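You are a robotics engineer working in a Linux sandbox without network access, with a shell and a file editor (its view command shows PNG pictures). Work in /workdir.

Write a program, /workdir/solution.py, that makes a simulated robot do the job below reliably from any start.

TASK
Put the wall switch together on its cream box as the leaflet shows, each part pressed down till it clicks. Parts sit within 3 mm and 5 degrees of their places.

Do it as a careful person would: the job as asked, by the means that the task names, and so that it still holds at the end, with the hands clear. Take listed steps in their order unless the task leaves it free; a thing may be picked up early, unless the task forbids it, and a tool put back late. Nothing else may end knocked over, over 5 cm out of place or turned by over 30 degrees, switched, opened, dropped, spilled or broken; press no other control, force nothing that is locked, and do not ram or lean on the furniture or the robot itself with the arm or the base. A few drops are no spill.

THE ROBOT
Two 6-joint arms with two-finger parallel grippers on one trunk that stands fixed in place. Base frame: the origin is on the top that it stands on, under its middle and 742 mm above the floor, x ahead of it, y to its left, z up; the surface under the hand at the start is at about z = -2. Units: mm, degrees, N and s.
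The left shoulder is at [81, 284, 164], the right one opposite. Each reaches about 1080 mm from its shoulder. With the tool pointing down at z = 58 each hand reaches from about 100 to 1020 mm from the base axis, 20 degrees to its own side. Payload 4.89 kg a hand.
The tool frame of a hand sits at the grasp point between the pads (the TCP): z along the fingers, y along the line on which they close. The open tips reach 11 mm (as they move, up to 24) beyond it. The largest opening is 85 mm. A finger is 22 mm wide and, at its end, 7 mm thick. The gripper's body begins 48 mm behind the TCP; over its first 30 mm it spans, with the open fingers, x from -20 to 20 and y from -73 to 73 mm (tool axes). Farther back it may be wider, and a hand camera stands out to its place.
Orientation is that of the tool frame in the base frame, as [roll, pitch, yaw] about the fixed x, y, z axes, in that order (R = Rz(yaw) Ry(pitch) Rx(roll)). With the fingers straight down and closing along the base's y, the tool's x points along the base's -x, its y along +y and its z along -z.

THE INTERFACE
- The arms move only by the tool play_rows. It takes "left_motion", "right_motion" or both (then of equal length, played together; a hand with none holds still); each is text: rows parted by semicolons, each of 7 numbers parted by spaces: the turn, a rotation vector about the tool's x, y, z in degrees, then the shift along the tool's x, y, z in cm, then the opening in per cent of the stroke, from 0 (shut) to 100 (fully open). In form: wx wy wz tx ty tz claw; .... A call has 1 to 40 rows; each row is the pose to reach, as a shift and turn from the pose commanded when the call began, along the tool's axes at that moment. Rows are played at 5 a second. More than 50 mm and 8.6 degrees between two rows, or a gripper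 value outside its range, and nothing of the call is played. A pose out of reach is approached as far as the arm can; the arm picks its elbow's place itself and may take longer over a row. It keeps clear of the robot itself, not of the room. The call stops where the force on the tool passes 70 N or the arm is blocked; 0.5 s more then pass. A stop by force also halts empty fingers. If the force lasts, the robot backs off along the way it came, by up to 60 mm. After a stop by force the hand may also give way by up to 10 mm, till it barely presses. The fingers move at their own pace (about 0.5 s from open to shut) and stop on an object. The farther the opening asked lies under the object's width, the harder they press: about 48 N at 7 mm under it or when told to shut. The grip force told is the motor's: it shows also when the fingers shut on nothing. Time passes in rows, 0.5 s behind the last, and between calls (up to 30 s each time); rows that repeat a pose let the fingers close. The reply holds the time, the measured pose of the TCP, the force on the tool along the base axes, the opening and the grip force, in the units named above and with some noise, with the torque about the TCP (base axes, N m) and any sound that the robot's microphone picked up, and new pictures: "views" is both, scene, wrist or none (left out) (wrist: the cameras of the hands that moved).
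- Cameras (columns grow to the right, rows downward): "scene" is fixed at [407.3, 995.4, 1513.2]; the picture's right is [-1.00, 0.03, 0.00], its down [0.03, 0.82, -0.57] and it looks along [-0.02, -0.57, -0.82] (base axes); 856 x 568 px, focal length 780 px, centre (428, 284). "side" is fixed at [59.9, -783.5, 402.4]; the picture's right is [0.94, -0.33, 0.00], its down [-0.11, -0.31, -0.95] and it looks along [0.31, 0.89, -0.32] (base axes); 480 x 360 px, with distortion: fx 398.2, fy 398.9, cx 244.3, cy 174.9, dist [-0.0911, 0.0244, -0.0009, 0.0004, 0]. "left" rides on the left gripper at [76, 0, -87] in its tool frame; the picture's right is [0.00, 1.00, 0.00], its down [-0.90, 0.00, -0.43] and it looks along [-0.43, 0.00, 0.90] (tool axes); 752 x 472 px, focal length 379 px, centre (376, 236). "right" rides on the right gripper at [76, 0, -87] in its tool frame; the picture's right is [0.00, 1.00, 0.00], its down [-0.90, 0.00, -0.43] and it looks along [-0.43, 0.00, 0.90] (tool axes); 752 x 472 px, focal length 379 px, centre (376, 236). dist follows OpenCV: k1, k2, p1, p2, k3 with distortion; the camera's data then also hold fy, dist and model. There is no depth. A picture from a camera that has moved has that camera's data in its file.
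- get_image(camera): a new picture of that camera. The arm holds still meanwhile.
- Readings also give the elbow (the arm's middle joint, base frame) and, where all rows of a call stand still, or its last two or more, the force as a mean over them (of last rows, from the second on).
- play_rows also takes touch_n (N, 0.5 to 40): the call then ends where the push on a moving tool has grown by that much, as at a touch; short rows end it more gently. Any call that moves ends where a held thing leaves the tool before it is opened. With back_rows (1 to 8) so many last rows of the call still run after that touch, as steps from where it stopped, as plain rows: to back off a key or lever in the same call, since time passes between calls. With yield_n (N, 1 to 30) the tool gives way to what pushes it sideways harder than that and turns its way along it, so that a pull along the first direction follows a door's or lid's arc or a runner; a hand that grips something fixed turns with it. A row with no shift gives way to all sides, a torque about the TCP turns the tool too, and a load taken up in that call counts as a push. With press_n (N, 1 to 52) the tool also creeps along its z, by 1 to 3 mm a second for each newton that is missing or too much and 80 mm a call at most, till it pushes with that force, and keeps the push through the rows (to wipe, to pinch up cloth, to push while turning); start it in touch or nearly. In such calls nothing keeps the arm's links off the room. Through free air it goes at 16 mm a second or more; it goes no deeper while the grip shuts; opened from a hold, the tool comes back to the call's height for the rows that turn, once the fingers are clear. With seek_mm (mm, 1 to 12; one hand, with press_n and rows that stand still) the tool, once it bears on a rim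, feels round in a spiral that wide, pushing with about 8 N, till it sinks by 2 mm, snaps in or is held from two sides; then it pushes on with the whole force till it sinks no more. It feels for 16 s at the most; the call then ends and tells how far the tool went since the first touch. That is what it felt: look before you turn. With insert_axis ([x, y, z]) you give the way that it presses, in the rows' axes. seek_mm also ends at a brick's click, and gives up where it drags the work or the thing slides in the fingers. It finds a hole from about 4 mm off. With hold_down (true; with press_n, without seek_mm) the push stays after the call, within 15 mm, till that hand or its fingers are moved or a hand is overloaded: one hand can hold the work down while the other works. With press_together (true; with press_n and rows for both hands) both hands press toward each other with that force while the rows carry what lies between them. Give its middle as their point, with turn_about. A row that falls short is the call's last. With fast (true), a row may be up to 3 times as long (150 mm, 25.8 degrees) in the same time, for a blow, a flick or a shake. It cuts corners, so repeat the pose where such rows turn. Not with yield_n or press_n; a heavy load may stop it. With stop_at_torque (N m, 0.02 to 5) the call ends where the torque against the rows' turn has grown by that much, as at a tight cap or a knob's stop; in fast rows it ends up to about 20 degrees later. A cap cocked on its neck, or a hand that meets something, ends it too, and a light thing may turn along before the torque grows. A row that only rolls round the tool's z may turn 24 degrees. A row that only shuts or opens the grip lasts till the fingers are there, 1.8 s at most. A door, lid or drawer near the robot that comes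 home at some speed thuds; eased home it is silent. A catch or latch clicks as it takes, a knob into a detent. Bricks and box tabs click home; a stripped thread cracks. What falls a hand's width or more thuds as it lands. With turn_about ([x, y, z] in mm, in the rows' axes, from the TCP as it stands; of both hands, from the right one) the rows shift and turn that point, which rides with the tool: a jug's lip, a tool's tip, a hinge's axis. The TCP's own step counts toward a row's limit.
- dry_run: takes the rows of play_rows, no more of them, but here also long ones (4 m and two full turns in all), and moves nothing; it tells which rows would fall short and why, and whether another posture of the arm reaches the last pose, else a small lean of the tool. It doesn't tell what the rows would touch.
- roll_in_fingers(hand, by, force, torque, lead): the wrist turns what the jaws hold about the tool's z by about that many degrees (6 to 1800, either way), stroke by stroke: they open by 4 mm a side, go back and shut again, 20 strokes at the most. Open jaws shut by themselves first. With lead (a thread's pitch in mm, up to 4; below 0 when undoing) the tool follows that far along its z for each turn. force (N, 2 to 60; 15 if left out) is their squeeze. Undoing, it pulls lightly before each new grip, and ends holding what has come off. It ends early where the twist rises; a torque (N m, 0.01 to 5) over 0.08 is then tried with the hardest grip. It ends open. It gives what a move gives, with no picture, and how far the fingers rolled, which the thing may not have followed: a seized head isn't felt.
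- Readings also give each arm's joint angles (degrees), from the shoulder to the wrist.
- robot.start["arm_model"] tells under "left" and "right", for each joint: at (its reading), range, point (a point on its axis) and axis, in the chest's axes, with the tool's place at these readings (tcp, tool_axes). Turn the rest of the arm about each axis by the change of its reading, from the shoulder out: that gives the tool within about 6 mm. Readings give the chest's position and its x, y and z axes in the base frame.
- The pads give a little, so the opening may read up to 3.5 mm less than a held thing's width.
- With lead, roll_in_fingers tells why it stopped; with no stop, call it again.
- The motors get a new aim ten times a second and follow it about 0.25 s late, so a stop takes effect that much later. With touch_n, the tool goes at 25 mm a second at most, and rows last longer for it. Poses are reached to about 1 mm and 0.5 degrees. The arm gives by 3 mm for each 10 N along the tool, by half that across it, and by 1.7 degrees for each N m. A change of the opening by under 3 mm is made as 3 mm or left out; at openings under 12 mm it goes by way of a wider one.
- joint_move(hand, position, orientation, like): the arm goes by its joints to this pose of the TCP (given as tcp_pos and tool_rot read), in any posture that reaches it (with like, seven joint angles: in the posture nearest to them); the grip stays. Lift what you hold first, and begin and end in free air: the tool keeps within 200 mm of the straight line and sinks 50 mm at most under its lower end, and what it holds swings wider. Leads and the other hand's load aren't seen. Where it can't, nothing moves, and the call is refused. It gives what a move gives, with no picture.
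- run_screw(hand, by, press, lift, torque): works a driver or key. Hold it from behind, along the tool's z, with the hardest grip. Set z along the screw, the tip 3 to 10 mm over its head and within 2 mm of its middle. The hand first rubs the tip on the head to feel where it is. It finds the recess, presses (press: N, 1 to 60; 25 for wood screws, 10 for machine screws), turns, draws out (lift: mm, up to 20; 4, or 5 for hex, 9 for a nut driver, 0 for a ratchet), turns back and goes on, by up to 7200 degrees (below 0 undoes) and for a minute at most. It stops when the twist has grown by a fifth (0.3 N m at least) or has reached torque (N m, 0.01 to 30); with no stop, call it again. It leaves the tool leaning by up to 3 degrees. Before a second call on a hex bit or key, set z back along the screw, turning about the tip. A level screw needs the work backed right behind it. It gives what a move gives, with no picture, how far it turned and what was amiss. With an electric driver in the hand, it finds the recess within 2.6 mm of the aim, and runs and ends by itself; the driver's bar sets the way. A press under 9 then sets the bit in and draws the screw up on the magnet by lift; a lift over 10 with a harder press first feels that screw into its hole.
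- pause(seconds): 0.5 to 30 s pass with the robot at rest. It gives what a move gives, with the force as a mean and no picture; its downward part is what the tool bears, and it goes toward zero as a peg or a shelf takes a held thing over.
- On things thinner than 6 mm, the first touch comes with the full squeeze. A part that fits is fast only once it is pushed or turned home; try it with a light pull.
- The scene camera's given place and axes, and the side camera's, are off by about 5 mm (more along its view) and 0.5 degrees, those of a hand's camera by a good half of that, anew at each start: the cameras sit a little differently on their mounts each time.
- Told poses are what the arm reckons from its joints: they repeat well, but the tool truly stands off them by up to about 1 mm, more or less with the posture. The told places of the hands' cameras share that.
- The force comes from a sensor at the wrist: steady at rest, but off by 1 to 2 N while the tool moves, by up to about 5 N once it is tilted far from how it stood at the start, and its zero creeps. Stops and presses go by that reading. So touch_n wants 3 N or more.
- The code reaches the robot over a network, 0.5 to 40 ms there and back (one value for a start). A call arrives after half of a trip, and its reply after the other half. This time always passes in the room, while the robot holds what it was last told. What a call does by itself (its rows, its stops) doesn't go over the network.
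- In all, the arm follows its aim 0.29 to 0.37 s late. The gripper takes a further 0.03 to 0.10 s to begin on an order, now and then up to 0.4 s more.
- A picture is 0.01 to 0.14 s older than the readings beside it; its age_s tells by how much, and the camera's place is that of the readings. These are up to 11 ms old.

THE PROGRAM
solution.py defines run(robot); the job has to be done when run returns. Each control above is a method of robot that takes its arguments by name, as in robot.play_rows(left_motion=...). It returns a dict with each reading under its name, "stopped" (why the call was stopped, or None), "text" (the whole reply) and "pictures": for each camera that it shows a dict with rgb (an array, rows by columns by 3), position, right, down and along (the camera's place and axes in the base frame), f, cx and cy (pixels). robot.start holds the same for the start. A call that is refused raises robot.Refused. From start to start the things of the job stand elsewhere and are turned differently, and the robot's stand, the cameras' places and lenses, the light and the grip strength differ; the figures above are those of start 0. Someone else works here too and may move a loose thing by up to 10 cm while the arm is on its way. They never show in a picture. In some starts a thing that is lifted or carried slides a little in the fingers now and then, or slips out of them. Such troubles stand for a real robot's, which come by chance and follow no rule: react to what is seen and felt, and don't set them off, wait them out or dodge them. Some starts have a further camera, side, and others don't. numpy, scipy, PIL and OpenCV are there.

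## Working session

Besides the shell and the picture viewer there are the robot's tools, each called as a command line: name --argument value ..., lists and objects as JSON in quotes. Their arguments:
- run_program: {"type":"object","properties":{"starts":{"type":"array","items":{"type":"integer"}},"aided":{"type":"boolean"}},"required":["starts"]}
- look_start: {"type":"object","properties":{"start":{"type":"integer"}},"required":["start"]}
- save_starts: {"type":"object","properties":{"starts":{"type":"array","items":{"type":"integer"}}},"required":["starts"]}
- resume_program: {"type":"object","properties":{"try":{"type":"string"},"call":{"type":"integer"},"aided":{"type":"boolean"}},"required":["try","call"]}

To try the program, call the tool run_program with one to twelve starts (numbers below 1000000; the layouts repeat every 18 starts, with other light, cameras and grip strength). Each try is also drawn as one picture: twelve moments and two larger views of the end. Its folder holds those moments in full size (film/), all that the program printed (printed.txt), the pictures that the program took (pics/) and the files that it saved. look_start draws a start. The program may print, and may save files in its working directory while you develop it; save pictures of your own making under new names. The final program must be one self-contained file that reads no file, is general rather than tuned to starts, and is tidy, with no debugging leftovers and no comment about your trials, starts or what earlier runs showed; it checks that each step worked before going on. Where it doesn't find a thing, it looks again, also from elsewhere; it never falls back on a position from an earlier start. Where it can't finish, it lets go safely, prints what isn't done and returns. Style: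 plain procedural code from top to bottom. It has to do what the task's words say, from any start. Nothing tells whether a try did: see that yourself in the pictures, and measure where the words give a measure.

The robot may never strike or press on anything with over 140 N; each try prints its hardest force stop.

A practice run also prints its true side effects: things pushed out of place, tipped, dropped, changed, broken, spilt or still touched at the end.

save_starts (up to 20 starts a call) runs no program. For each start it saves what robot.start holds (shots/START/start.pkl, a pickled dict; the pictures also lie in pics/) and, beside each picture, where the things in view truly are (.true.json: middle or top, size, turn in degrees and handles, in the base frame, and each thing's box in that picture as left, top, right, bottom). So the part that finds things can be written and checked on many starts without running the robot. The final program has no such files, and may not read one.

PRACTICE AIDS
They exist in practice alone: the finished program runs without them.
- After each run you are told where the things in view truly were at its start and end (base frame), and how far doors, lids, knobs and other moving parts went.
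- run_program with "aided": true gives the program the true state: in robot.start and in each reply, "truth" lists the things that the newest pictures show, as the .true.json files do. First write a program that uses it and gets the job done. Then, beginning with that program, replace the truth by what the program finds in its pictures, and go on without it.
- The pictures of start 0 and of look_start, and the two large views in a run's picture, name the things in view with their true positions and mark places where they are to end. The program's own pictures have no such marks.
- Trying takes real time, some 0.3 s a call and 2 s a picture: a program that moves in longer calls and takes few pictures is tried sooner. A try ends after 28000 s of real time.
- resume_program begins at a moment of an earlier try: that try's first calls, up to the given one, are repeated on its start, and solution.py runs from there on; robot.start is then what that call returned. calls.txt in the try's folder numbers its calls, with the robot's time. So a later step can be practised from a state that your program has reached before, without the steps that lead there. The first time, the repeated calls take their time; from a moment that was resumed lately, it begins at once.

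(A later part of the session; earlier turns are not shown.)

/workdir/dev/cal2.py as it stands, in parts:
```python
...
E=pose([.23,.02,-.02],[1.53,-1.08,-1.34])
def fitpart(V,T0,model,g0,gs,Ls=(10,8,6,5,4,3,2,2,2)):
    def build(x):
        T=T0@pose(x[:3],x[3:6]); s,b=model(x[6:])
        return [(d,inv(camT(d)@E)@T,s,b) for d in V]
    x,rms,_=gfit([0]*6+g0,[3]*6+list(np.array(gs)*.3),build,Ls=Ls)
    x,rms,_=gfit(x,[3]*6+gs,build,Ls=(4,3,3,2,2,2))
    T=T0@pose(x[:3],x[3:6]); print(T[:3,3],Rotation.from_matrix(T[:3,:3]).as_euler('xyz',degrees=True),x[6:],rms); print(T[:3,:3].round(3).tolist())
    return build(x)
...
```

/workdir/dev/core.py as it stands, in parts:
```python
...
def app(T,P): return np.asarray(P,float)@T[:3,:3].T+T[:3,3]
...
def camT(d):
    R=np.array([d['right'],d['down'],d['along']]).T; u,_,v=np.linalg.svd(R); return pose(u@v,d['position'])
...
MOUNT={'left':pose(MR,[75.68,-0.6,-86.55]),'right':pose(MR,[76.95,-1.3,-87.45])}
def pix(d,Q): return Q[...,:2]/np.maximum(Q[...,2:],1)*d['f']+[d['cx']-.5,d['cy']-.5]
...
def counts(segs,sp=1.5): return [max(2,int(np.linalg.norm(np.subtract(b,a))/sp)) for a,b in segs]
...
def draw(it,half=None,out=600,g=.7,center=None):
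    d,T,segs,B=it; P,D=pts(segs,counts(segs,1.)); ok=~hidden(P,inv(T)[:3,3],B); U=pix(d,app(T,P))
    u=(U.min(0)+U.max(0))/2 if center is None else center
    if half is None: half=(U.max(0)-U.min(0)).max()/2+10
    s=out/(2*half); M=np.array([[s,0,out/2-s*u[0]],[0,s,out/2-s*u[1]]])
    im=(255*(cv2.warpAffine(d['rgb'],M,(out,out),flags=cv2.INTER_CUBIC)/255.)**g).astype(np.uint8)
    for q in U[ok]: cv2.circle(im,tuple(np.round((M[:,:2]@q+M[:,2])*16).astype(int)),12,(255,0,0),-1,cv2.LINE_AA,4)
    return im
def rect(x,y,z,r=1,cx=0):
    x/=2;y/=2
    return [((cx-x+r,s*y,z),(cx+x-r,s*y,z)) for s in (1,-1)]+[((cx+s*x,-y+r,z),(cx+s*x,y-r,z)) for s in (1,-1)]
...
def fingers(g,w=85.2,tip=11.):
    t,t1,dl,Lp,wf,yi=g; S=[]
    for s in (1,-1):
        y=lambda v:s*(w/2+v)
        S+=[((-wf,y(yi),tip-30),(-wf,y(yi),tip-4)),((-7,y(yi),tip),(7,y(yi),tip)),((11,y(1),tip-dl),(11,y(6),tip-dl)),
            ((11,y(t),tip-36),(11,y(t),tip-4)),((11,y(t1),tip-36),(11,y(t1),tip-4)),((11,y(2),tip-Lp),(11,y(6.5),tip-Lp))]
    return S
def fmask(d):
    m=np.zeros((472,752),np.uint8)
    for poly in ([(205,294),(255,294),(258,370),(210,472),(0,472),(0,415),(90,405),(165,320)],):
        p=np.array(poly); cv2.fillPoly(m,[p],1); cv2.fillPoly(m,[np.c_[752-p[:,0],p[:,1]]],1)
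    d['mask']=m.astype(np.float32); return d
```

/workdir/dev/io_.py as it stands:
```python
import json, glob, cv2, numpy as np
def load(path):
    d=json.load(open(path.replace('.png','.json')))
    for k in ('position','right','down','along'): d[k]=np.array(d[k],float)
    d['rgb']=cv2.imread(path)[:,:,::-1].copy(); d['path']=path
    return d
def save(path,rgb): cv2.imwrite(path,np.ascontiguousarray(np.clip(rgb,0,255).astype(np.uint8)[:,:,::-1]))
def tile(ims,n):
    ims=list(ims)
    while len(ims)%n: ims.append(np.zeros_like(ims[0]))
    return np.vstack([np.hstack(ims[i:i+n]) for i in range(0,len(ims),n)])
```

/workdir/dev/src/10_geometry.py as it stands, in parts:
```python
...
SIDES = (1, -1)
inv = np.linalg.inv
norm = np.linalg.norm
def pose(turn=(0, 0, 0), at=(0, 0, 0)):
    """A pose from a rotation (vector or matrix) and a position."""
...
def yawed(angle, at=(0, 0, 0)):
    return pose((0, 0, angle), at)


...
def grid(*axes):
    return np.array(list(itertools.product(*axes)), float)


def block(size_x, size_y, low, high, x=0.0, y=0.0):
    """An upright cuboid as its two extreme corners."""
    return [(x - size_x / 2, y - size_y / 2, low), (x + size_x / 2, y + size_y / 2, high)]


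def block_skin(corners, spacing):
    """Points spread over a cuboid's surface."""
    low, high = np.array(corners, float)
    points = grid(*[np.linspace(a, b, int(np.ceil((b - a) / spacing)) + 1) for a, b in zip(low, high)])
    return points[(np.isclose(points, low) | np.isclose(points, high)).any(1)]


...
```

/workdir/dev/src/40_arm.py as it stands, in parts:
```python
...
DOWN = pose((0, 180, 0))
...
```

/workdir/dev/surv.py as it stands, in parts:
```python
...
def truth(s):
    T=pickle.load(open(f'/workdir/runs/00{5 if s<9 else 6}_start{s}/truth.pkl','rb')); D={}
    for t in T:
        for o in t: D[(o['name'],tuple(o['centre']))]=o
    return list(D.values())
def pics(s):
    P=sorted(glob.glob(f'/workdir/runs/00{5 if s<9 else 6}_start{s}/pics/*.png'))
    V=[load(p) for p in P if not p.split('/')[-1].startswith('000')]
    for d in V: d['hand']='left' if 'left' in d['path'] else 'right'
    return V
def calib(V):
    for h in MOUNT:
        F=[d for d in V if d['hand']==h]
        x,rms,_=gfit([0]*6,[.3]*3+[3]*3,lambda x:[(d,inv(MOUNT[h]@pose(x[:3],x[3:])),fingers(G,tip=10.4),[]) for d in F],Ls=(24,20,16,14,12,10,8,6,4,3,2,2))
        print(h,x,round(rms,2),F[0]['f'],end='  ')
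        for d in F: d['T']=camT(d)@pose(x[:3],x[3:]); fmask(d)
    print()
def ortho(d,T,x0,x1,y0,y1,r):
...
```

View /workdir/dev/m1.png

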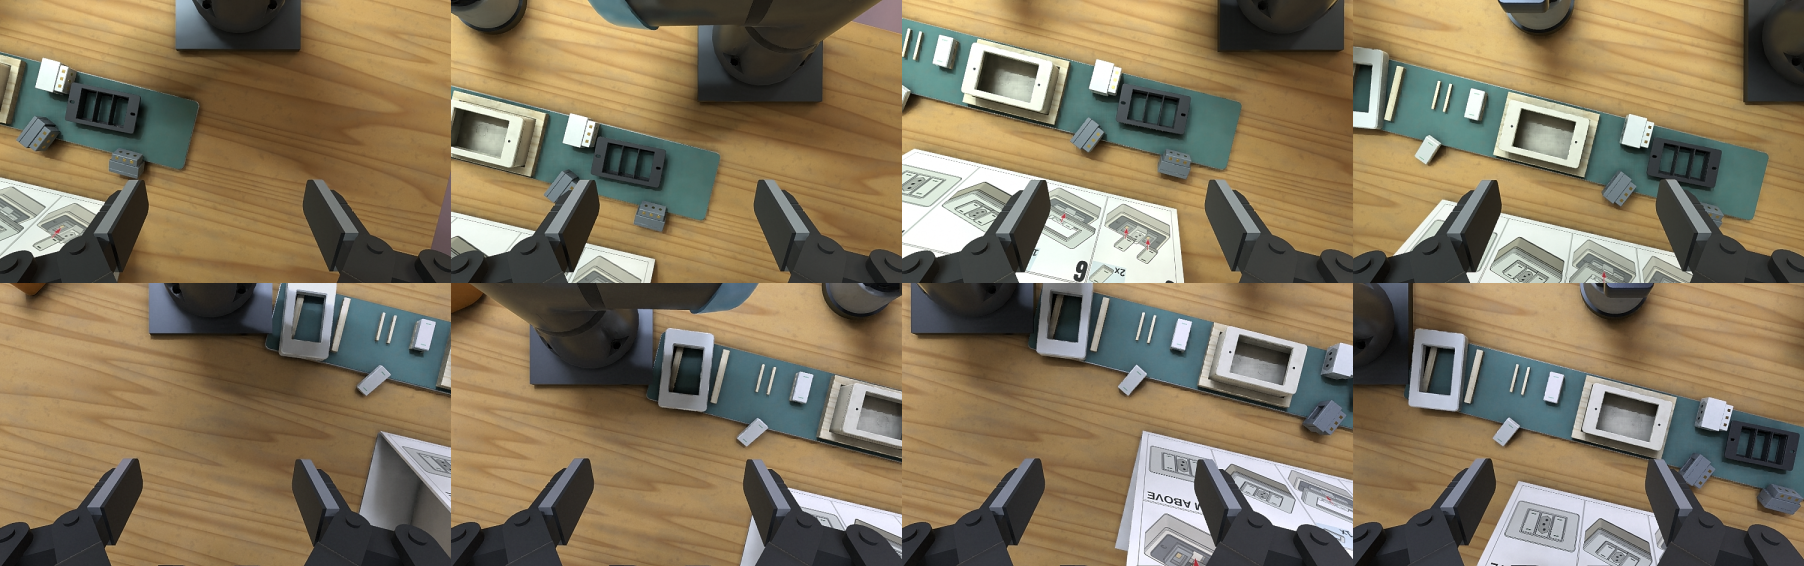

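```bash
cd /workdir && python - <<'E'
import sys; sys.path.insert(0,'dev')
from surv import *
s=10
V=pics(s); calib(V)
b=[o for o in truth(s) if o['name']=='surface box'][0]; B=pose([0,0,b['yaw']],np.add(b['centre'],(0,0,-18)))
S=rect(142,98,10)+rect(116,72,36,7)+rect(78.5,54.5,36)
ims=[draw((V[i],inv(V[i]['T'])@B,S,[]),out=480) for i in (3,6,7)]
d=V[7]; E=inv(camT(d))@d['T']
ims+=[draw((d,inv(MOUNT['right']@E),fingers(G,tip=10.4),[]),half=90,center=c,g=.5,out=480) for c in ((200,380),(552,380))]
save('dev/m1.png',tile(ims,3))
E
```

```text
left [ 0.07  0.23  0.07  0.02 -0.84 -2.52] 0.17 378.8  right [ 0.11 -0.09 -0.    1.23 -1.95  1.74] 0.18 378.8  
```

View /workdir/dev/m1.png

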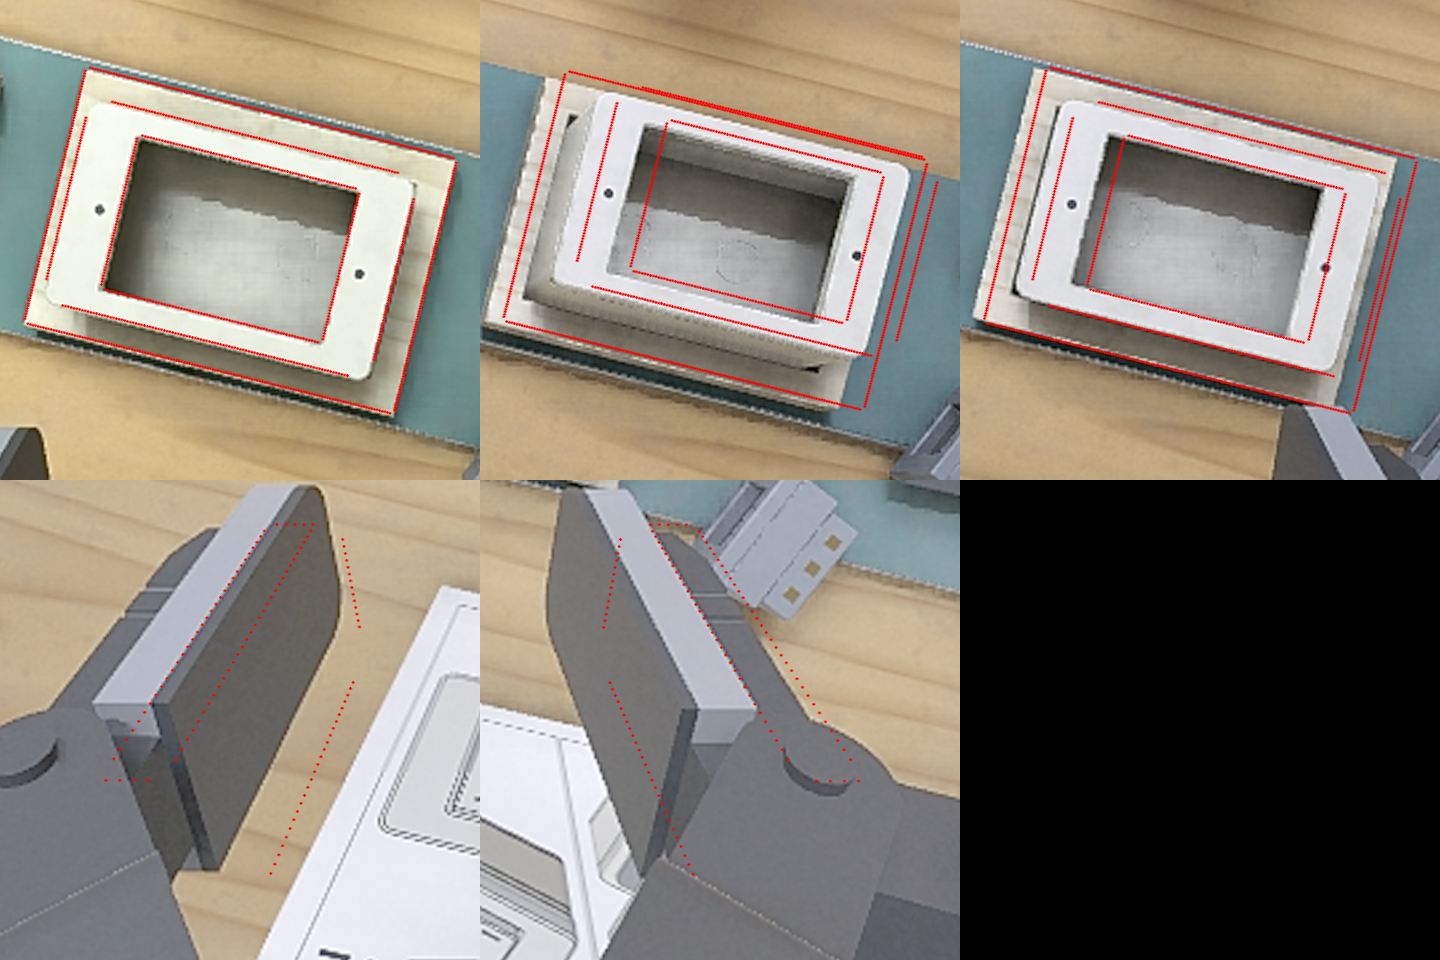

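```bash
cd /workdir
python - <<'E'
import sys; sys.path.insert(0,'dev')
from surv import *
from cal2 import *
L=lambda P,ids:[fmask(load(P%i)) for i in ids]
B=fitpart(L(P,(54,56,58,51))+L(P2,(18,19)),pose([0,-16,0],[197,208,16])@pose([0,0,158])@pose([0,90,0])@pose([0,0,180]),outl,[22,45,19,37,-19.5,-7.5,19.5,11,-13.5,2.2],[1,1,1,1,1,1,.01,1,1,1],Ls=(14,14,12,10,8,6,5,4,3,2,2))
C=fitpart(L(P,(61,62,63,65,51,49))+L(P2,(15,16)),pose([0,0,-21],[296,321,14]),frame,[104,58,72,48,76,52,6,-8,12,6,70,46],[1,1,2,2,2,2,1,1,1,1,2,2])
T=camT(B[0][0])@E@B[0][1]
ims=[]
for p in sorted(glob.glob('runs/00[23]_start0/pics/*left.png')):
    d=load(p); d['T']=camT(d)@E; e=(inv(T)@d['T'])[:3,3]; u=pix(d,app(inv(d['T'])@T,(0,0,19)))
    if e[2]/np.linalg.norm(e)>.3 and (u>0).all() and (u<[752,472]).all() and np.linalg.norm(e)<400:
        print(p,e); ims.append(ortho(d,T@pose(at=(0,0,19.5)),-15,15,-25,25,.1))
T=camT(C[0][0])@E@C[0][1]
im2=[]
for it in C[:3]:
    d=it[0]; d['T']=camT(d)@E; im2.append((255*(ortho(d,T@pose(at=(0,0,8)),-60,60,-35,35,.2)/255)**.5).astype(np.uint8))
save('dev/m1.png',np.vstack([tile(ims[:6],6),tile(im2,3)]))
E
```

```text
[196.94 207.98  17.  ] [158.17 -72.56 174.68] [ 21.65  44.67  18.82  37.76 -19.72  -8.01  19.5   11.03 -14.36   2.14] 0.2943181226782243
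[[-0.298, 0.439, -0.847], [0.028, 0.891, 0.452], [0.954, 0.111, -0.278]]
[296.   320.49  13.84] [  0.03   0.13 -20.76] [103.9   57.79  70.62  45.71  76.29  52.38   7.99  -6.96  12.02   6.51  70.79  45.78] 0.2643162477921998
[[0.935, 0.355, 0.002], [-0.355, 0.935, -0.001], [-0.002, 0.001, 1.0]]Traceback (most recent call last):
  File "<stdin>", line 17, in <module>
  File "/workdir/dev/io_.py", line 11, in tile
    return np.vstack([np.hstack(ims[i:i+n]) for i in range(0,len(ims),n)])
           ~~~~~~~~~^^^^^^^^^^^^^^^^^^^^^^^^^^^^^^^^^^^^^^^^^^^^^^^^^^^^^^
    return _nx.concatenate(arrs, 0, dtype=dtype, casting=casting)
           ~~~~~~~~~~~~~~~^^^^^^^^^^^^^^^^^^^^^^^^^^^^^^^^^^^^^^^
ValueError: need at least one array to concatenate
```

View /workdir/dev/m1.png

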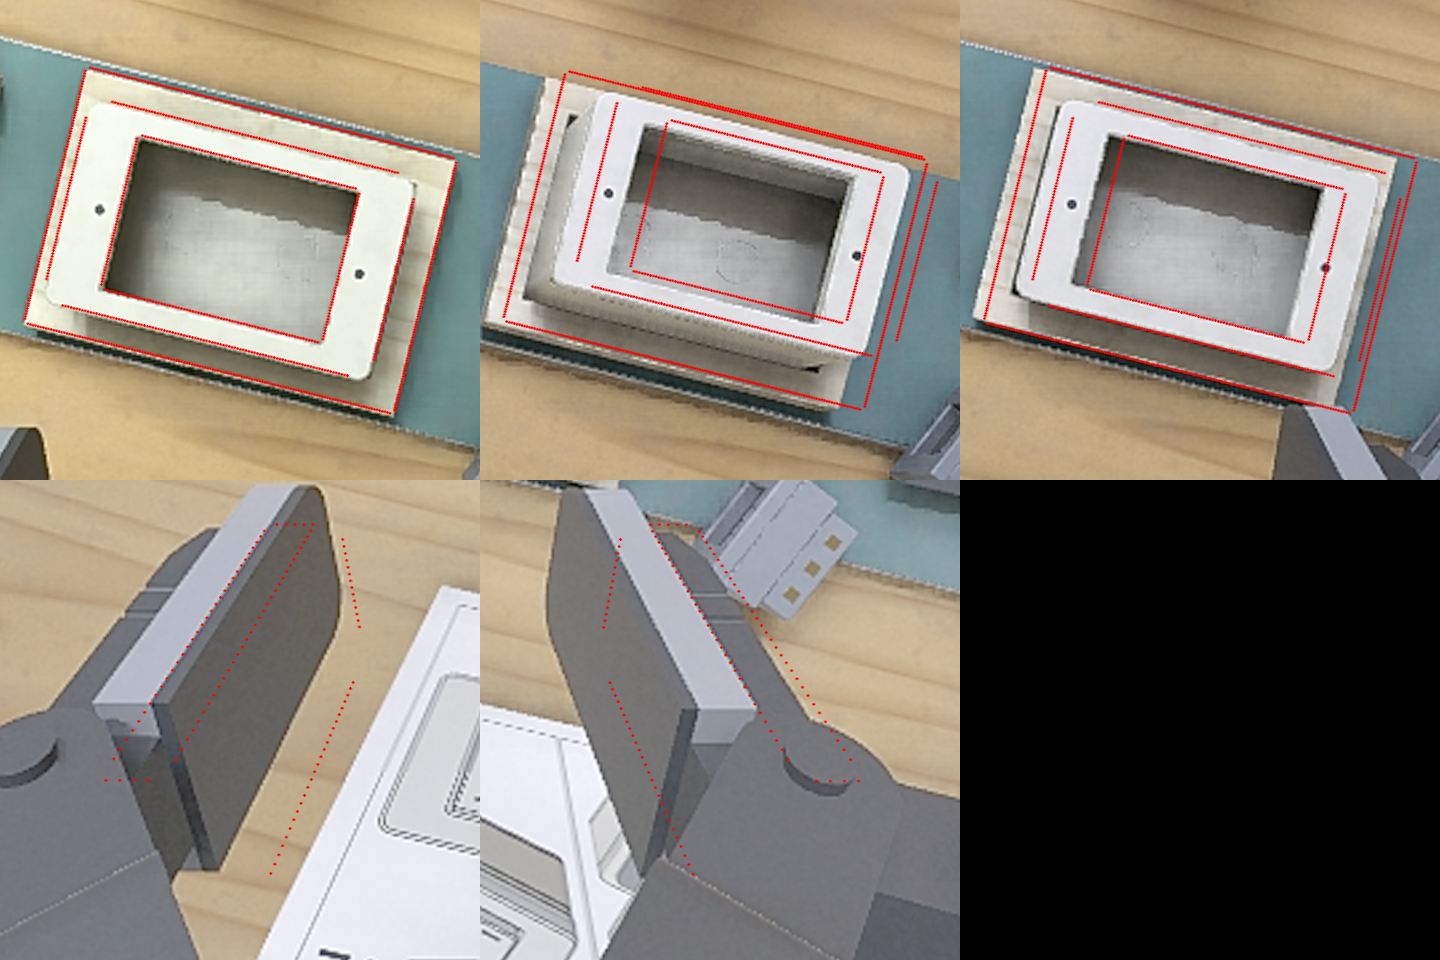

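```bash
cd /workdir && python - <<'E'
import sys; sys.path.insert(0,'dev')
from surv import *
import cal2
from cal2 import *
L=lambda P,ids:[fmask(load(P%i)) for i in ids]
C=fitpart(L(P,(61,62,63,65,51,49))+L(P2,(15,16)),pose([0,0,-21],[296,321,14]),frame,[104,58,70.6,45.7,76.3,52.3,5,-8,12,8,70.6,45.7],[1,1,2,2,2,2,.01,1,1,1,2,2],Ls=(3,2,2))
T=camT(C[0][0])@E@C[0][1]
im2=[]
for it in C[:3]:
    d=it[0]; d['T']=camT(d)@E; im2.append((255*(ortho(d,T@pose(at=(0,0,8)),-60,60,-35,35,.2)/255)**.5).astype(np.uint8))
im3=[draw(C[i],g=.45,out=600) for i in (1,2,3)]
cal2.E=E=pose([0.37,-0.03,0.27],[0.35,1.12,2.3])
V=L('runs/009_start15/pics/%03d_left.png',(110,114,115,117))
ims=[]
for d in V:
    Q=app(inv(camT(d)@E),(224,152,11)); u=pix(d,Q); half=40*d['f']/Q[2]; out=450; s=out/(2*half); M=np.array([[s,0,out/2-s*u[0]],[0,s,out/2-s*u[1]]])
    ims.append(cv2.warpAffine(d['rgb'],M,(out,out),flags=cv2.INTER_CUBIC))
save('dev/m1.png',np.vstack([tile(ims,4),tile(im2,3),tile(im3,3)]))
E
```

```text
[295.98 320.44  13.9 ] [ -0.04   0.13 -20.77] [103.78  57.82  70.61  45.76  76.54  52.52   5.    -6.86  12.04   6.5   70.71  45.66] 0.2798418274554796
[[0.935, 0.355, 0.002], [-0.355, 0.935, -0.0], [-0.002, -0.001, 1.0]]
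```

View /workdir/dev/m1.png

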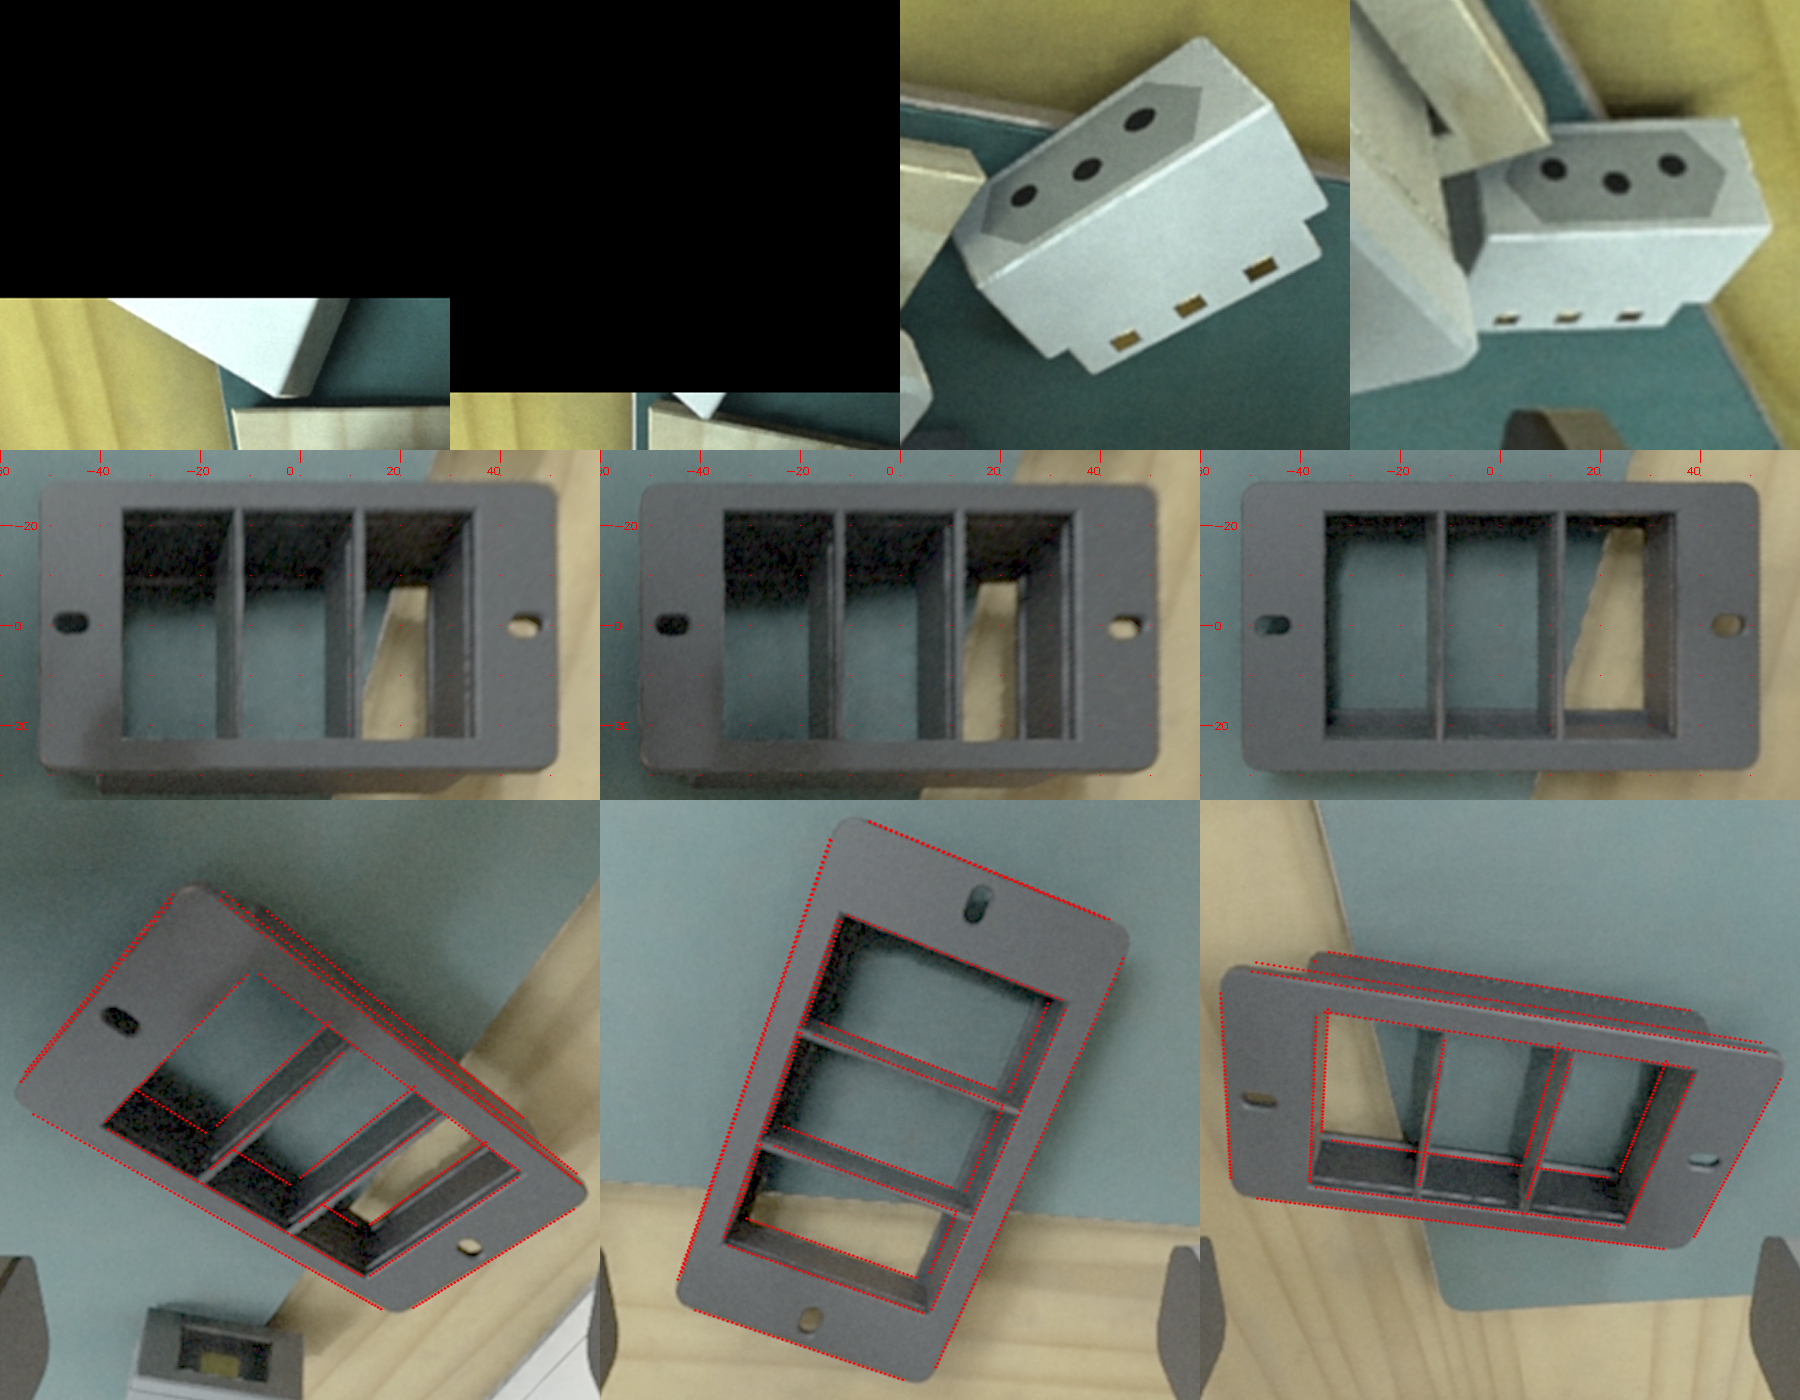

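```bash
cd /workdir && cat > dev/src/20_shapes.py <<'E'


# ---------------------------------------------------------------- shapes of the things

def outline(size_x, size_y, z, cut=1.0, x=0.0, y=0.0):
    """The four sides of a level rectangle, each shortened by cut at both ends."""
    a, b = size_x / 2, size_y / 2
    return ([[(x - a + cut, y + s * b, z), (x + a - cut, y + s * b, z)] for s in SIDES]
            + [[(x + s * a, y - b + cut, z), (x + s * a, y + b - cut, z)] for s in SIDES])


def cage(size_x, size_y, low, high):
    """The twelve edges of a cuboid."""
    posts = [[(x, y, low + 1), (x, y, high - 1)] for x, y in grid(SIDES, SIDES) * (size_x / 2, size_y / 2)]
    return outline(size_x, size_y, low) + outline(size_x, size_y, high) + posts


def ring(outer_x, outer_y, inner_x, inner_y, low, high):
    """Four cuboids round a rectangular hole."""
    return ([block((outer_x - inner_x) / 2, outer_y, low, high, x=s * (outer_x + inner_x) / 4) for s in SIDES]
            + [block(outer_x, (outer_y - inner_y) / 2, low, high, y=s * (outer_y + inner_y) / 4) for s in SIDES])


def terminals(z):
    """The edges of the three square terminals on either side of a module."""
    squares = [outline(4.3, 4.3, 9.5 * s, 0.4, z, y) for s in SIDES for y in (-11, 0, 11)]
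    return [[point[::-1] for point in side] for square in squares for side in square]


def ray_hits(points, toward, blocks, grow, start=0.0, end=1.0):
    """Whether each stretch from points + start * toward to points + end * toward meets one of the cuboids."""
    blocks = np.asarray(blocks, float)
    margin = np.maximum(grow, -0.4 * (blocks[:, 1] - blocks[:, 0]))
    toward = np.where(np.abs(toward) < 1e-9, 1e-9, toward).reshape(-1, 1, 3)
    first = (blocks[:, 0] - margin - points[:, None]) / toward
    second = (blocks[:, 1] + margin - points[:, None]) / toward
    enter, leave = np.minimum(first, second).max(2), np.maximum(first, second).min(2)
    return ((enter < leave) & (leave > start) & (enter < end)).any(1)


def thinned(items, count):
    return items[np.random.default_rng(0).permutation(len(items))[:count]]


def sphere(count):
    """Evenly spread directions."""
    height = 1 - (2 * np.arange(count) + 1) / count
    angle, radius = 2.39996 * np.arange(count), np.sqrt(1 - height ** 2)
    return np.column_stack([radius * np.cos(angle), radius * np.sin(angle), height])


DIRECTIONS = sphere(400)
RAILS = ([(4, 44, 5, x, -18) for x in (106, 124, 161, 179)] + [(10, 85, 7, x, -5) for x in (240, 310)])
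SOCKET = [(0, 17.8), (8.5, 13), (8.5, -13), (0, -17.8), (-8.5, -13), (-8.5, 13), (0, 17.8)]

# For each kind of thing: its colour, the cuboids it is made of, and the edges that a camera sees on it.
DRAWINGS = {
    "board": ("teal",
              [block(690, 110, -8, 0)] + ring(142.2, 98.6, 118, 74, 0, 10)
              + [block(width, length, 0, top, x, y) for width, length, top, x, y in RAILS],
              outline(690, 108, 0, 10) + outline(142.2, 98.6, 10)
              + [side for width, length, top, x, y in RAILS for side in outline(width, length, top, 1, x, y)]),
    "leaflet": ("white", [block(420, 297, -5, 0, y=148.5)], outline(420, 297, 0, 3, y=148.5)),
    "box": ("cream", ring(116, 72, 78.5, 54.5, -36, 0) + [block(116, 72, -36, -33)],
            outline(116, 72, 0, 7) + outline(78.5, 54.5, 0)),
    "frame": ("black",
              ring(104, 58, 70.6, 45.7, 6.2, 8) + ring(76.4, 52.4, 70.6, 45.7, -7.5, 7)
              + [block(1.4, 47, -7.5, 7.5, x=12 * s) for s in SIDES],
              outline(103.9, 57.8, 7.7, 5) + outline(70.6, 45.7, 8) + outline(76.4, 52.4, -7, 2)
              + outline(70.6, 41, -7, 2)
              + [[(x, -20, z), (x, 20, z)] for x in (-12.7, -11.3, 11.3, 12.7) for z in (-7.2, 7.5)]),
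    "mechanism": ("grey", [block(19, 38, -16, -3), block(22, 45, -4, 9.6), block(20.7, 44, 8.6, 16)],
                  cage(19, 38, -16, -4) + cage(22, 45, -4, 9.6) + cage(20.7, 44, 9.6, 16)[4:]
                  + outline(13.5, 25, 16) + terminals(-10.7)),
    "outlet": ("white", [block(19, 38, -19.5, -7), block(22, 45, -7.8, 19.5)],
               cage(18.9, 37.9, -19.5, -7.8) + cage(21.8, 44.8, -7.8, 19.5) + terminals(-14.2)
               + [[(*a, 19.5), (*b, 19.5)] for a, b in zip(SOCKET, SOCKET[1:])]),
    "rocker": ("white", [block(12, 23, -6.5, 0), block(22, 44.8, -0.5, 5.8)],
               cage(22, 44.8, -0.5, 5.5) + [side for s in SIDES for side in outline(8, 1.3, 6.5, 0.5, y=16 * s)[:2]]),
    "cover": ("white", ring(118, 74.2, 71.3, 45.8, -1.5, 5.8) + ring(118.4, 74.6, 114, 70, -6, 0),
              outline(118, 74.2, 5.5, 7) + outline(118.5, 74.6, -5.2, 7) + outline(71.3, 45.8, 5.5, 2)
              + outline(71.3, 45.8, -1.5, 2)),
}


def make_shape(colour, blocks, lines):
    """Sample points on, in and just round a thing, and from which directions each of them counts."""
    blocks, lines = np.array(blocks, float), np.array(lines, float)
    radius = norm(blocks[:, 1].max(0) - blocks[:, 0].min(0)) / 2
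    edges = []
    for a, b in lines:
        count = max(2, int(norm(b - a) / (1 + radius / 100)))
        edges += [(a + (b - a) * (k + 0.5) / count, (b - a) / norm(b - a)) for k in range(count)]
    edges, gap = np.array(edges), 2.2 + radius / 80
    inset = np.minimum(gap, 0.45 * (blocks[:, 1] - blocks[:, 0]))
    inside = np.vstack([block_skin((low + by, high - by), gap * 1.2) for (low, high), by in zip(blocks, inset)])
    rim = np.vstack([block_skin((low - gap, high + gap), gap * 1.2) for low, high in blocks])
    few, inside, rim = thinned(edges, 260), thinned(inside, 90), thinned(rim, 700)
    clear = np.array([~ray_hits(rim, toward, blocks, gap / 2, -1e4, 1e4) for toward in DIRECTIONS])
    useful = np.argsort(-clear.sum(0))[:110]
    shown = np.array([~ray_hits(few[:, 0], toward, blocks, -0.6, 0, 1e4) for toward in DIRECTIONS])
    return {"colour": colour, "blocks": blocks, "radius": radius, "edges": edges, "along": few[:, 1],
            "corners": np.vstack([block_skin(corners, 1e4) for corners in blocks]),
            "skin": np.vstack([block_skin(corners, 4 + radius / 15) for corners in blocks]),
            "samples": np.vstack([few[:, 0], inside, rim]), "splits": np.cumsum([0, len(few), len(inside)]),
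            "counts": np.hstack([shown, np.ones((len(DIRECTIONS), len(inside))), clear[:, useful]]).astype(np.float32)}


def fingertip(width):
    """How far the fingertips reach beyond the TCP at an opening."""
    return np.sqrt(57.15 ** 2 - (width / 2 - 5.3) ** 2) - 32.8


def hand_blocks(width):
    """The gripper with its camera as cuboids in the tool frame, the fingers first."""
    tip = fingertip(width)
    finger = [(22, 0, 6.5, tip - 38, tip), (16, 6.5, 10.5, tip - 40, tip - 7), (16, 10.5, 14, tip - 40, tip - 13),
              (39, 0, 16, -85, tip - 38), (29, 16, 33, -95, tip - 42)]
    fingers = [block(across, outer - inner, low, high, y=s * (width + inner + outer) / 2)
               for across, inner, outer, low, high in finger for s in SIDES]
    return fingers + [block(39, 50 + width / 2, -85, -50), block(76, 86, -150, -68),
                      block(22, 36, -112, -68, x=-45), block(72, 36, -122, -78, x=68)]
E
python - <<'E'
import sys; sys.path.insert(0,'dev')
from core import *
exec(open('dev/src/10_geometry.py').read()); exec(open('dev/src/20_shapes.py').read())
import time; t=time.time(); S={k:make_shape(*v) for k,v in DRAWINGS.items()}; print(time.time()-t,{k:(len(s['edges']),len(s['skin']),len(s['samples'])) for k,s in S.items()})
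print(sorted(p[-13:] for p in glob.glob('runs/003_start0/pics/0[012]*.png')))
ims=[]
for i,w in ((8,85.2),(17,45),(23,0),(25,None),(26,None),(27,None),(9,85.2),(10,85.2),(11,85.2)):
    try: l=load('runs/003_start0/pics/%03d_left.png'%i); r=load('runs/003_start0/pics/%03d_right.png'%i)
    except Exception as e: print(i,'no'); continue
    print(i)
E
cat runs/003_start0/solution.py | tail -50; cat runs/003_start0/printed.txt | head -30
```

```text
1.9375839233398438 {'board': (608, 508, 1050), 'leaflet': (392, 672, 1050), 'box': (332, 1088, 1050), 'frame': (782, 568, 1050), 'mechanism': (614, 376, 1050), 'outlet': (562, 310, 1050), 'rocker': (228, 178, 1018), 'cover': (636, 540, 1050)}
['/000_left.png', '/000_side.png', '/013_left.png', '/016_left.png', '/018_left.png', '/020_left.png', '/023_left.png', '000_right.png', '000_scene.png', '008_right.png', '011_right.png', '012_right.png', '015_right.png', '017_right.png', '019_right.png', '022_right.png', '024_right.png', '027_right.png']
8 no
17 no
23 no
25 no
26 no
27 no
9 no
10 no
11 no
def init(robot):
    S['robot']=robot; S['r']=dict(robot.start); S['claw']={'left':100,'right':100}
def note(r):
    S['r'].update(r); return r
def move(hand,p,R=None,claw=None,step=40,turn=8,hold=0,views=None,**kw):
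    p0,R0=pose(hand)
    if R is None: R=R0
    if claw is None: claw=S['claw'][hand]
    S['claw'][hand]=claw
    w=Rot.from_matrix(R0.T@R).as_rotvec(degrees=True); t=R0.T@(np.array(p,float)-p0)
    n=int(max(1,np.ceil(max(np.linalg.norm(w)/turn,np.linalg.norm(t)/step))))
    rows=[list(w*k/n)+list(t*k/n/10)+[claw] for k in list(range(1,n+1))+[n]*hold]
    txt='; '.join(' '.join('%.3f'%v for v in r) for r in rows)
    a={hand+'_motion':txt}; a.update(kw)
    if views: a['views']=views
    r=note(S['robot'].play_rows(**a))
    p1,R1=pose(hand)
    print('move',hand,np.round(p,1),'err',np.round(p1-p,1),np.round(Rot.from_matrix(R.T@R1).as_rotvec(degrees=True),1),r['stopped'],r[hand+'_joint angles'],'t',r['clock'])
    return r
CAM=np.array([76,0,-87.]); ALONG=np.array([-0.43,0,0.903])
def look(hand,target,R,dist):
    c=np.array(target)-dist*(R@ALONG)
    return move(hand,c-R@CAM,R,hold=1,views='wrist')
def run(robot):
    init(robot)
    p,R=pose('right'); move('right',[p[0],p[1],360],DOWN); r=move('right',[330,-300,330],DOWN)
    p,R=pose('left'); move('left',[p[0],p[1],360],DOWN); move('left',[280,150,360],DOWN)
    move('left',[260,120,110],DOWN)
    R=Rz(90)@Ry(-55)@DOWN
    move('right',[280,-200,260],Rz(90)@DOWN)
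    look('right',[260,120,235],R,300)
    move('left',[260,120,110],Rz(90)@DOWN,hold=1); robot.get_image(camera='right')
    look('right',[260,120,150],R,220)
    for c in (87,68,53,26,0):
        r=move('left',[260,120,110],Rz(90)@DOWN,claw=c,hold=4,views='wrist'); robot.get_image(camera='right'); print(c,r['left_gripper_width'],r['left_tcp_pos'],r['left_tool_rot'])
    move('left',[260,120,110],DOWN,claw=0,hold=1); robot.get_image(camera='right')
    move('right',[330,-380,330],DOWN)
    move('left',[260,120,110],DOWN,claw=100,hold=1)
    for y in (-90,-45,0,45,90):
        look('left',[245,65,42],Rz(y)@DOWN,170)
    for y,t in ((90,20),(45,25),(0,25),(0,-15),(-45,25),(-90,20)):
        look('left',[245,65,42],Rz(y)@Ry(-t)@DOWN,170)
    for tgt in ([302,222,17],[197,208,17],[296,321,14]):
        move('left',[270,200,120],DOWN)
        for y,t in ((-80,15),(0,20),(0,-10),(80,15)):
            look('left',tgt,Rz(y)@Ry(-t)@DOWN,160)
    move('left',[270,200,150],DOWN)
    r=robot.dry_run(left_motion='0 0 0 13 -47 13 100'); print(r)
    r=robot.dry_run(left_motion='0 0 0 13 10 13 100'); print(r)
    r=robot.dry_run(left_motion='0 0 0 22 -20 0 100; 0 0 0 27 -20 0 100'); print(r)
move right [ 638.6 -168.4  360. ] err [-0.4 -0.1 -0.1] [-0.  -0.1 -0.1] None [11.3, 17.1, 0.0, 68.2, 85.5, 90.0, 11.2] t 1.2
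move right [ 330 -300  330] err [-0.7  0.9  0.6] [-0.  -0.1 -0.1] None [-2.8, -32.1, 0.0, 115.0, 82.9, 90.0, -2.9] t 3.8
move left [569.5 361.9 360. ] err [-0.5 -0.1 -0.3] [-0.  0. -0.] None [-8.6, 0.3, 0.0, 87.8, 88.2, 90.0, -8.6] t 5.0
move left [280 150 360] err [ 0.2 -0.4 -0.3] [-0.2 -0.2 -0. ] None [28.4, -23.2, 0.0, 106.3, 83.2, 90.2, 28.4] t 7.4
move left [260 120 110] err [-1.2 -0.6  1.1] [ 0.1  0.3 -0.1] None [34.5, -11.5, 0.0, 136.9, 125.3, 89.7, 34.5] t 9.4
move right [ 280 -200  260] err [ 0.5 -0.2 -0.3] [-0.   0.3  0.2] None [19.6, -29.4, 0.0, 124.1, 94.6, 90.3, -70.2] t 12.4
move right [260.  -61.  297.1] err [-0.5 -0.3  0.8] [-0.  -0.1 -0. ] None [7.2, -38.5, 0.0, 139.9, 111.5, 35.6, -77.6] t 14.6
move left [260 120 110] err [ 0.4  0.2 -0.9] [ 0. -0. -0.] None [34.4, -11.2, 0.0, 137.1, 125.8, 90.0, 124.5] t 17.8
move right [260.   17.9 198.8] err [0.2 0.4 0.6] [-0.  -0.1 -0. ] None [24.7, -7.8, 0.0, 147.4, 170.6, 41.9, -51.2] t 19.4
move left [260 120 110] err [0.5 0.3 0.4] [ 0. -0. -0.] None [34.4, -11.3, 0.0, 137.0, 125.6, 90.0, 124.4] t 21.1
87 74.4 [260.5, 120.3, 110.4] [-180.0, 0.0, -90.0]
move left [260 120 110] err [-0.4 -0.9  0.1] [ 0. -0. -0.] None [34.7, -11.3, 0.0, 137.0, 125.6, 90.0, 124.6] t 22.9
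68 58.3 [259.6, 119.1, 110.1] [-180.0, 0.0, -90.0]
move left [260 120 110] err [0.3 0.3 0.1] [ 0. -0. -0.] None [34.4, -11.3, 0.0, 137.0, 125.6, 90.0, 124.4] t 24.7
53 45.1 [260.3, 120.3, 110.1] [-180.0, 0.0, -90.0]
move left [260 120 110] err [0.3 0.3 0.1] [ 0. -0. -0.] None [34.4, -11.3, 0.0, 137.0, 125.6, 90.0, 124.4] t 26.5
26 22.3 [260.3, 120.3, 110.1] [-180.0, 0.0, -90.0]
move left [260 120 110] err [-0.7  0.4  0.1] [ 0. -0. -0.] None [34.5, -11.4, 0.0, 137.1, 125.6, 90.0, 124.5] t 28.4
0 0.0 [259.3, 120.4, 110.1] [-180.0, 0.0, -90.0]
move left [260 120 110] err [ 0.  -0.6 -0.2] [ 0.1 -0.1  0. ] None [34.6, -11.3, 0.0, 137.0, 125.8, 90.0, 34.6] t 31.6
move right [ 330 -380  330] err [-0.3 -0.3 -1.1] [-0.5 -0.1  0.1] None [-21.6, -36.1, 0.0, 116.7, 80.6, 89.5, -21.5] t 34.8
move left [260 120 110] err [ 0.2 -0.4 -0.3] [ 0.1 -0.1 -0.1] None [34.5, -11.3, 0.0, 137.1, 125.9, 90.0, 34.6] t 35.8
move left [245.   62.1 108.5] err [-0.1  0.5  0.1] [-0.1  0.2  0.3] None [43.3, -4.3, 0.0, 131.5, 127.1, 90.2, -47.0] t 39.0
move left [247.1  62.9 108.5] err [-0.2 -0.3 -0.1] [-0.1  0.2 -0.1] None [43.1, -4.1, 0.0, 131.4, 127.0, 90.1, -1.8] t 41.0
move left [247.9  65.  108.5] err [-0.4  0.4 -0. ] [ 0.2 -0.1  0.1] None [42.6, -4.7, 0.0, 131.9, 127.4, 89.9, 42.4] t 43.0
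move left [247.1  67.1 108.5] err [ 0.5 -0.1 -0.2] [-0.   0.2 -0. ] None [42.3, -4.8, 0.0, 132.1, 127.2, 89.8, 87.4] t 45.1
move left [245.   67.9 108.5] err [-0.5 -0.4  0.2] [-0.1 -0.1 -0.1] None [42.6, -5.1, 0.0, 132.2, 126.9, 90.0, 132.7] t 47.1
move left [245.   45.  105.5] err [0.  0.6 0.3] [-0.  -0.1 -0.1] None [52.2, 7.8, 0.0, 117.1, 108.8, 102.1, 144.0] t 48.5
move left [227.   47.  103.5] err [ 0.3 -0.3 -0.3] [0.2 0.  0.2] None [60.9, 4.9, 0.0, 125.2, 123.0, 114.1, 107.2] t 50.5
move left [219.5  65.  103.5] err [0.3 0.  0.5] [-0.   0.1  0.2] None [58.9, -4.0, 0.0, 141.2, 150.7, 111.1, 56.2] t 52.5
```

```bash
cd /workdir && sed -i 's/np.vstack(\[few\[:, 0\], inside, rim\])/np.vstack([few[:, 0], inside, rim[useful]])/' dev/src/20_shapes.py && cat > dev/handchk.py <<'E'
import sys; sys.path.insert(0,'dev')
from core import *
exec(open('dev/src/10_geometry.py').read()); exec(open('dev/src/20_shapes.py').read()); exec(open('dev/src/40_arm.py').read())
ims=[]
def dr(d,T,w,im):
    for b in hand_blocks(w):
        Q=app(T,block_skin(b,8)); Q=Q[Q[:,2]>25]
        if len(Q)>3: cv2.polylines(im,[cv2.convexHull(pix(d,Q).astype(np.int32))],True,(255,0,0))
for i,w,y in ((8,85.2,0),(12,85.2,90),(19,45,90),(22,22.3,90),(24,0,90),(27,0,0)):
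    d=load('runs/003_start0/pics/%03d_right.png'%i); im=(255*(d['rgb']/255.)**.55).astype(np.uint8)
    dr(d,inv(camT(d)@pose([.25,-.39,-.18],[.34,-2.6,1.75]))@yawed(y,(260,120,110))@DOWN,w,im); ims.append(im[:,188:188+376])
for i,w in ((13,74.4),(18,45.1),(20,22.3),(23,0),(30,85.2),(16,58.3)):
    d=load('runs/003_start0/pics/%03d_left.png'%i); im=(255*(d['rgb']/255.)**.55).astype(np.uint8)
    dr(d,inv(MOUNT['left']@pose([.06,.02,-.03],[1.52,-1.46,-1.05])),w,im); ims+=[im[:,:376],im[:,376:]][:1]
save('dev/m1.png',tile(ims,4))
E
python dev/handchk.py
```

```text
(no output)
```

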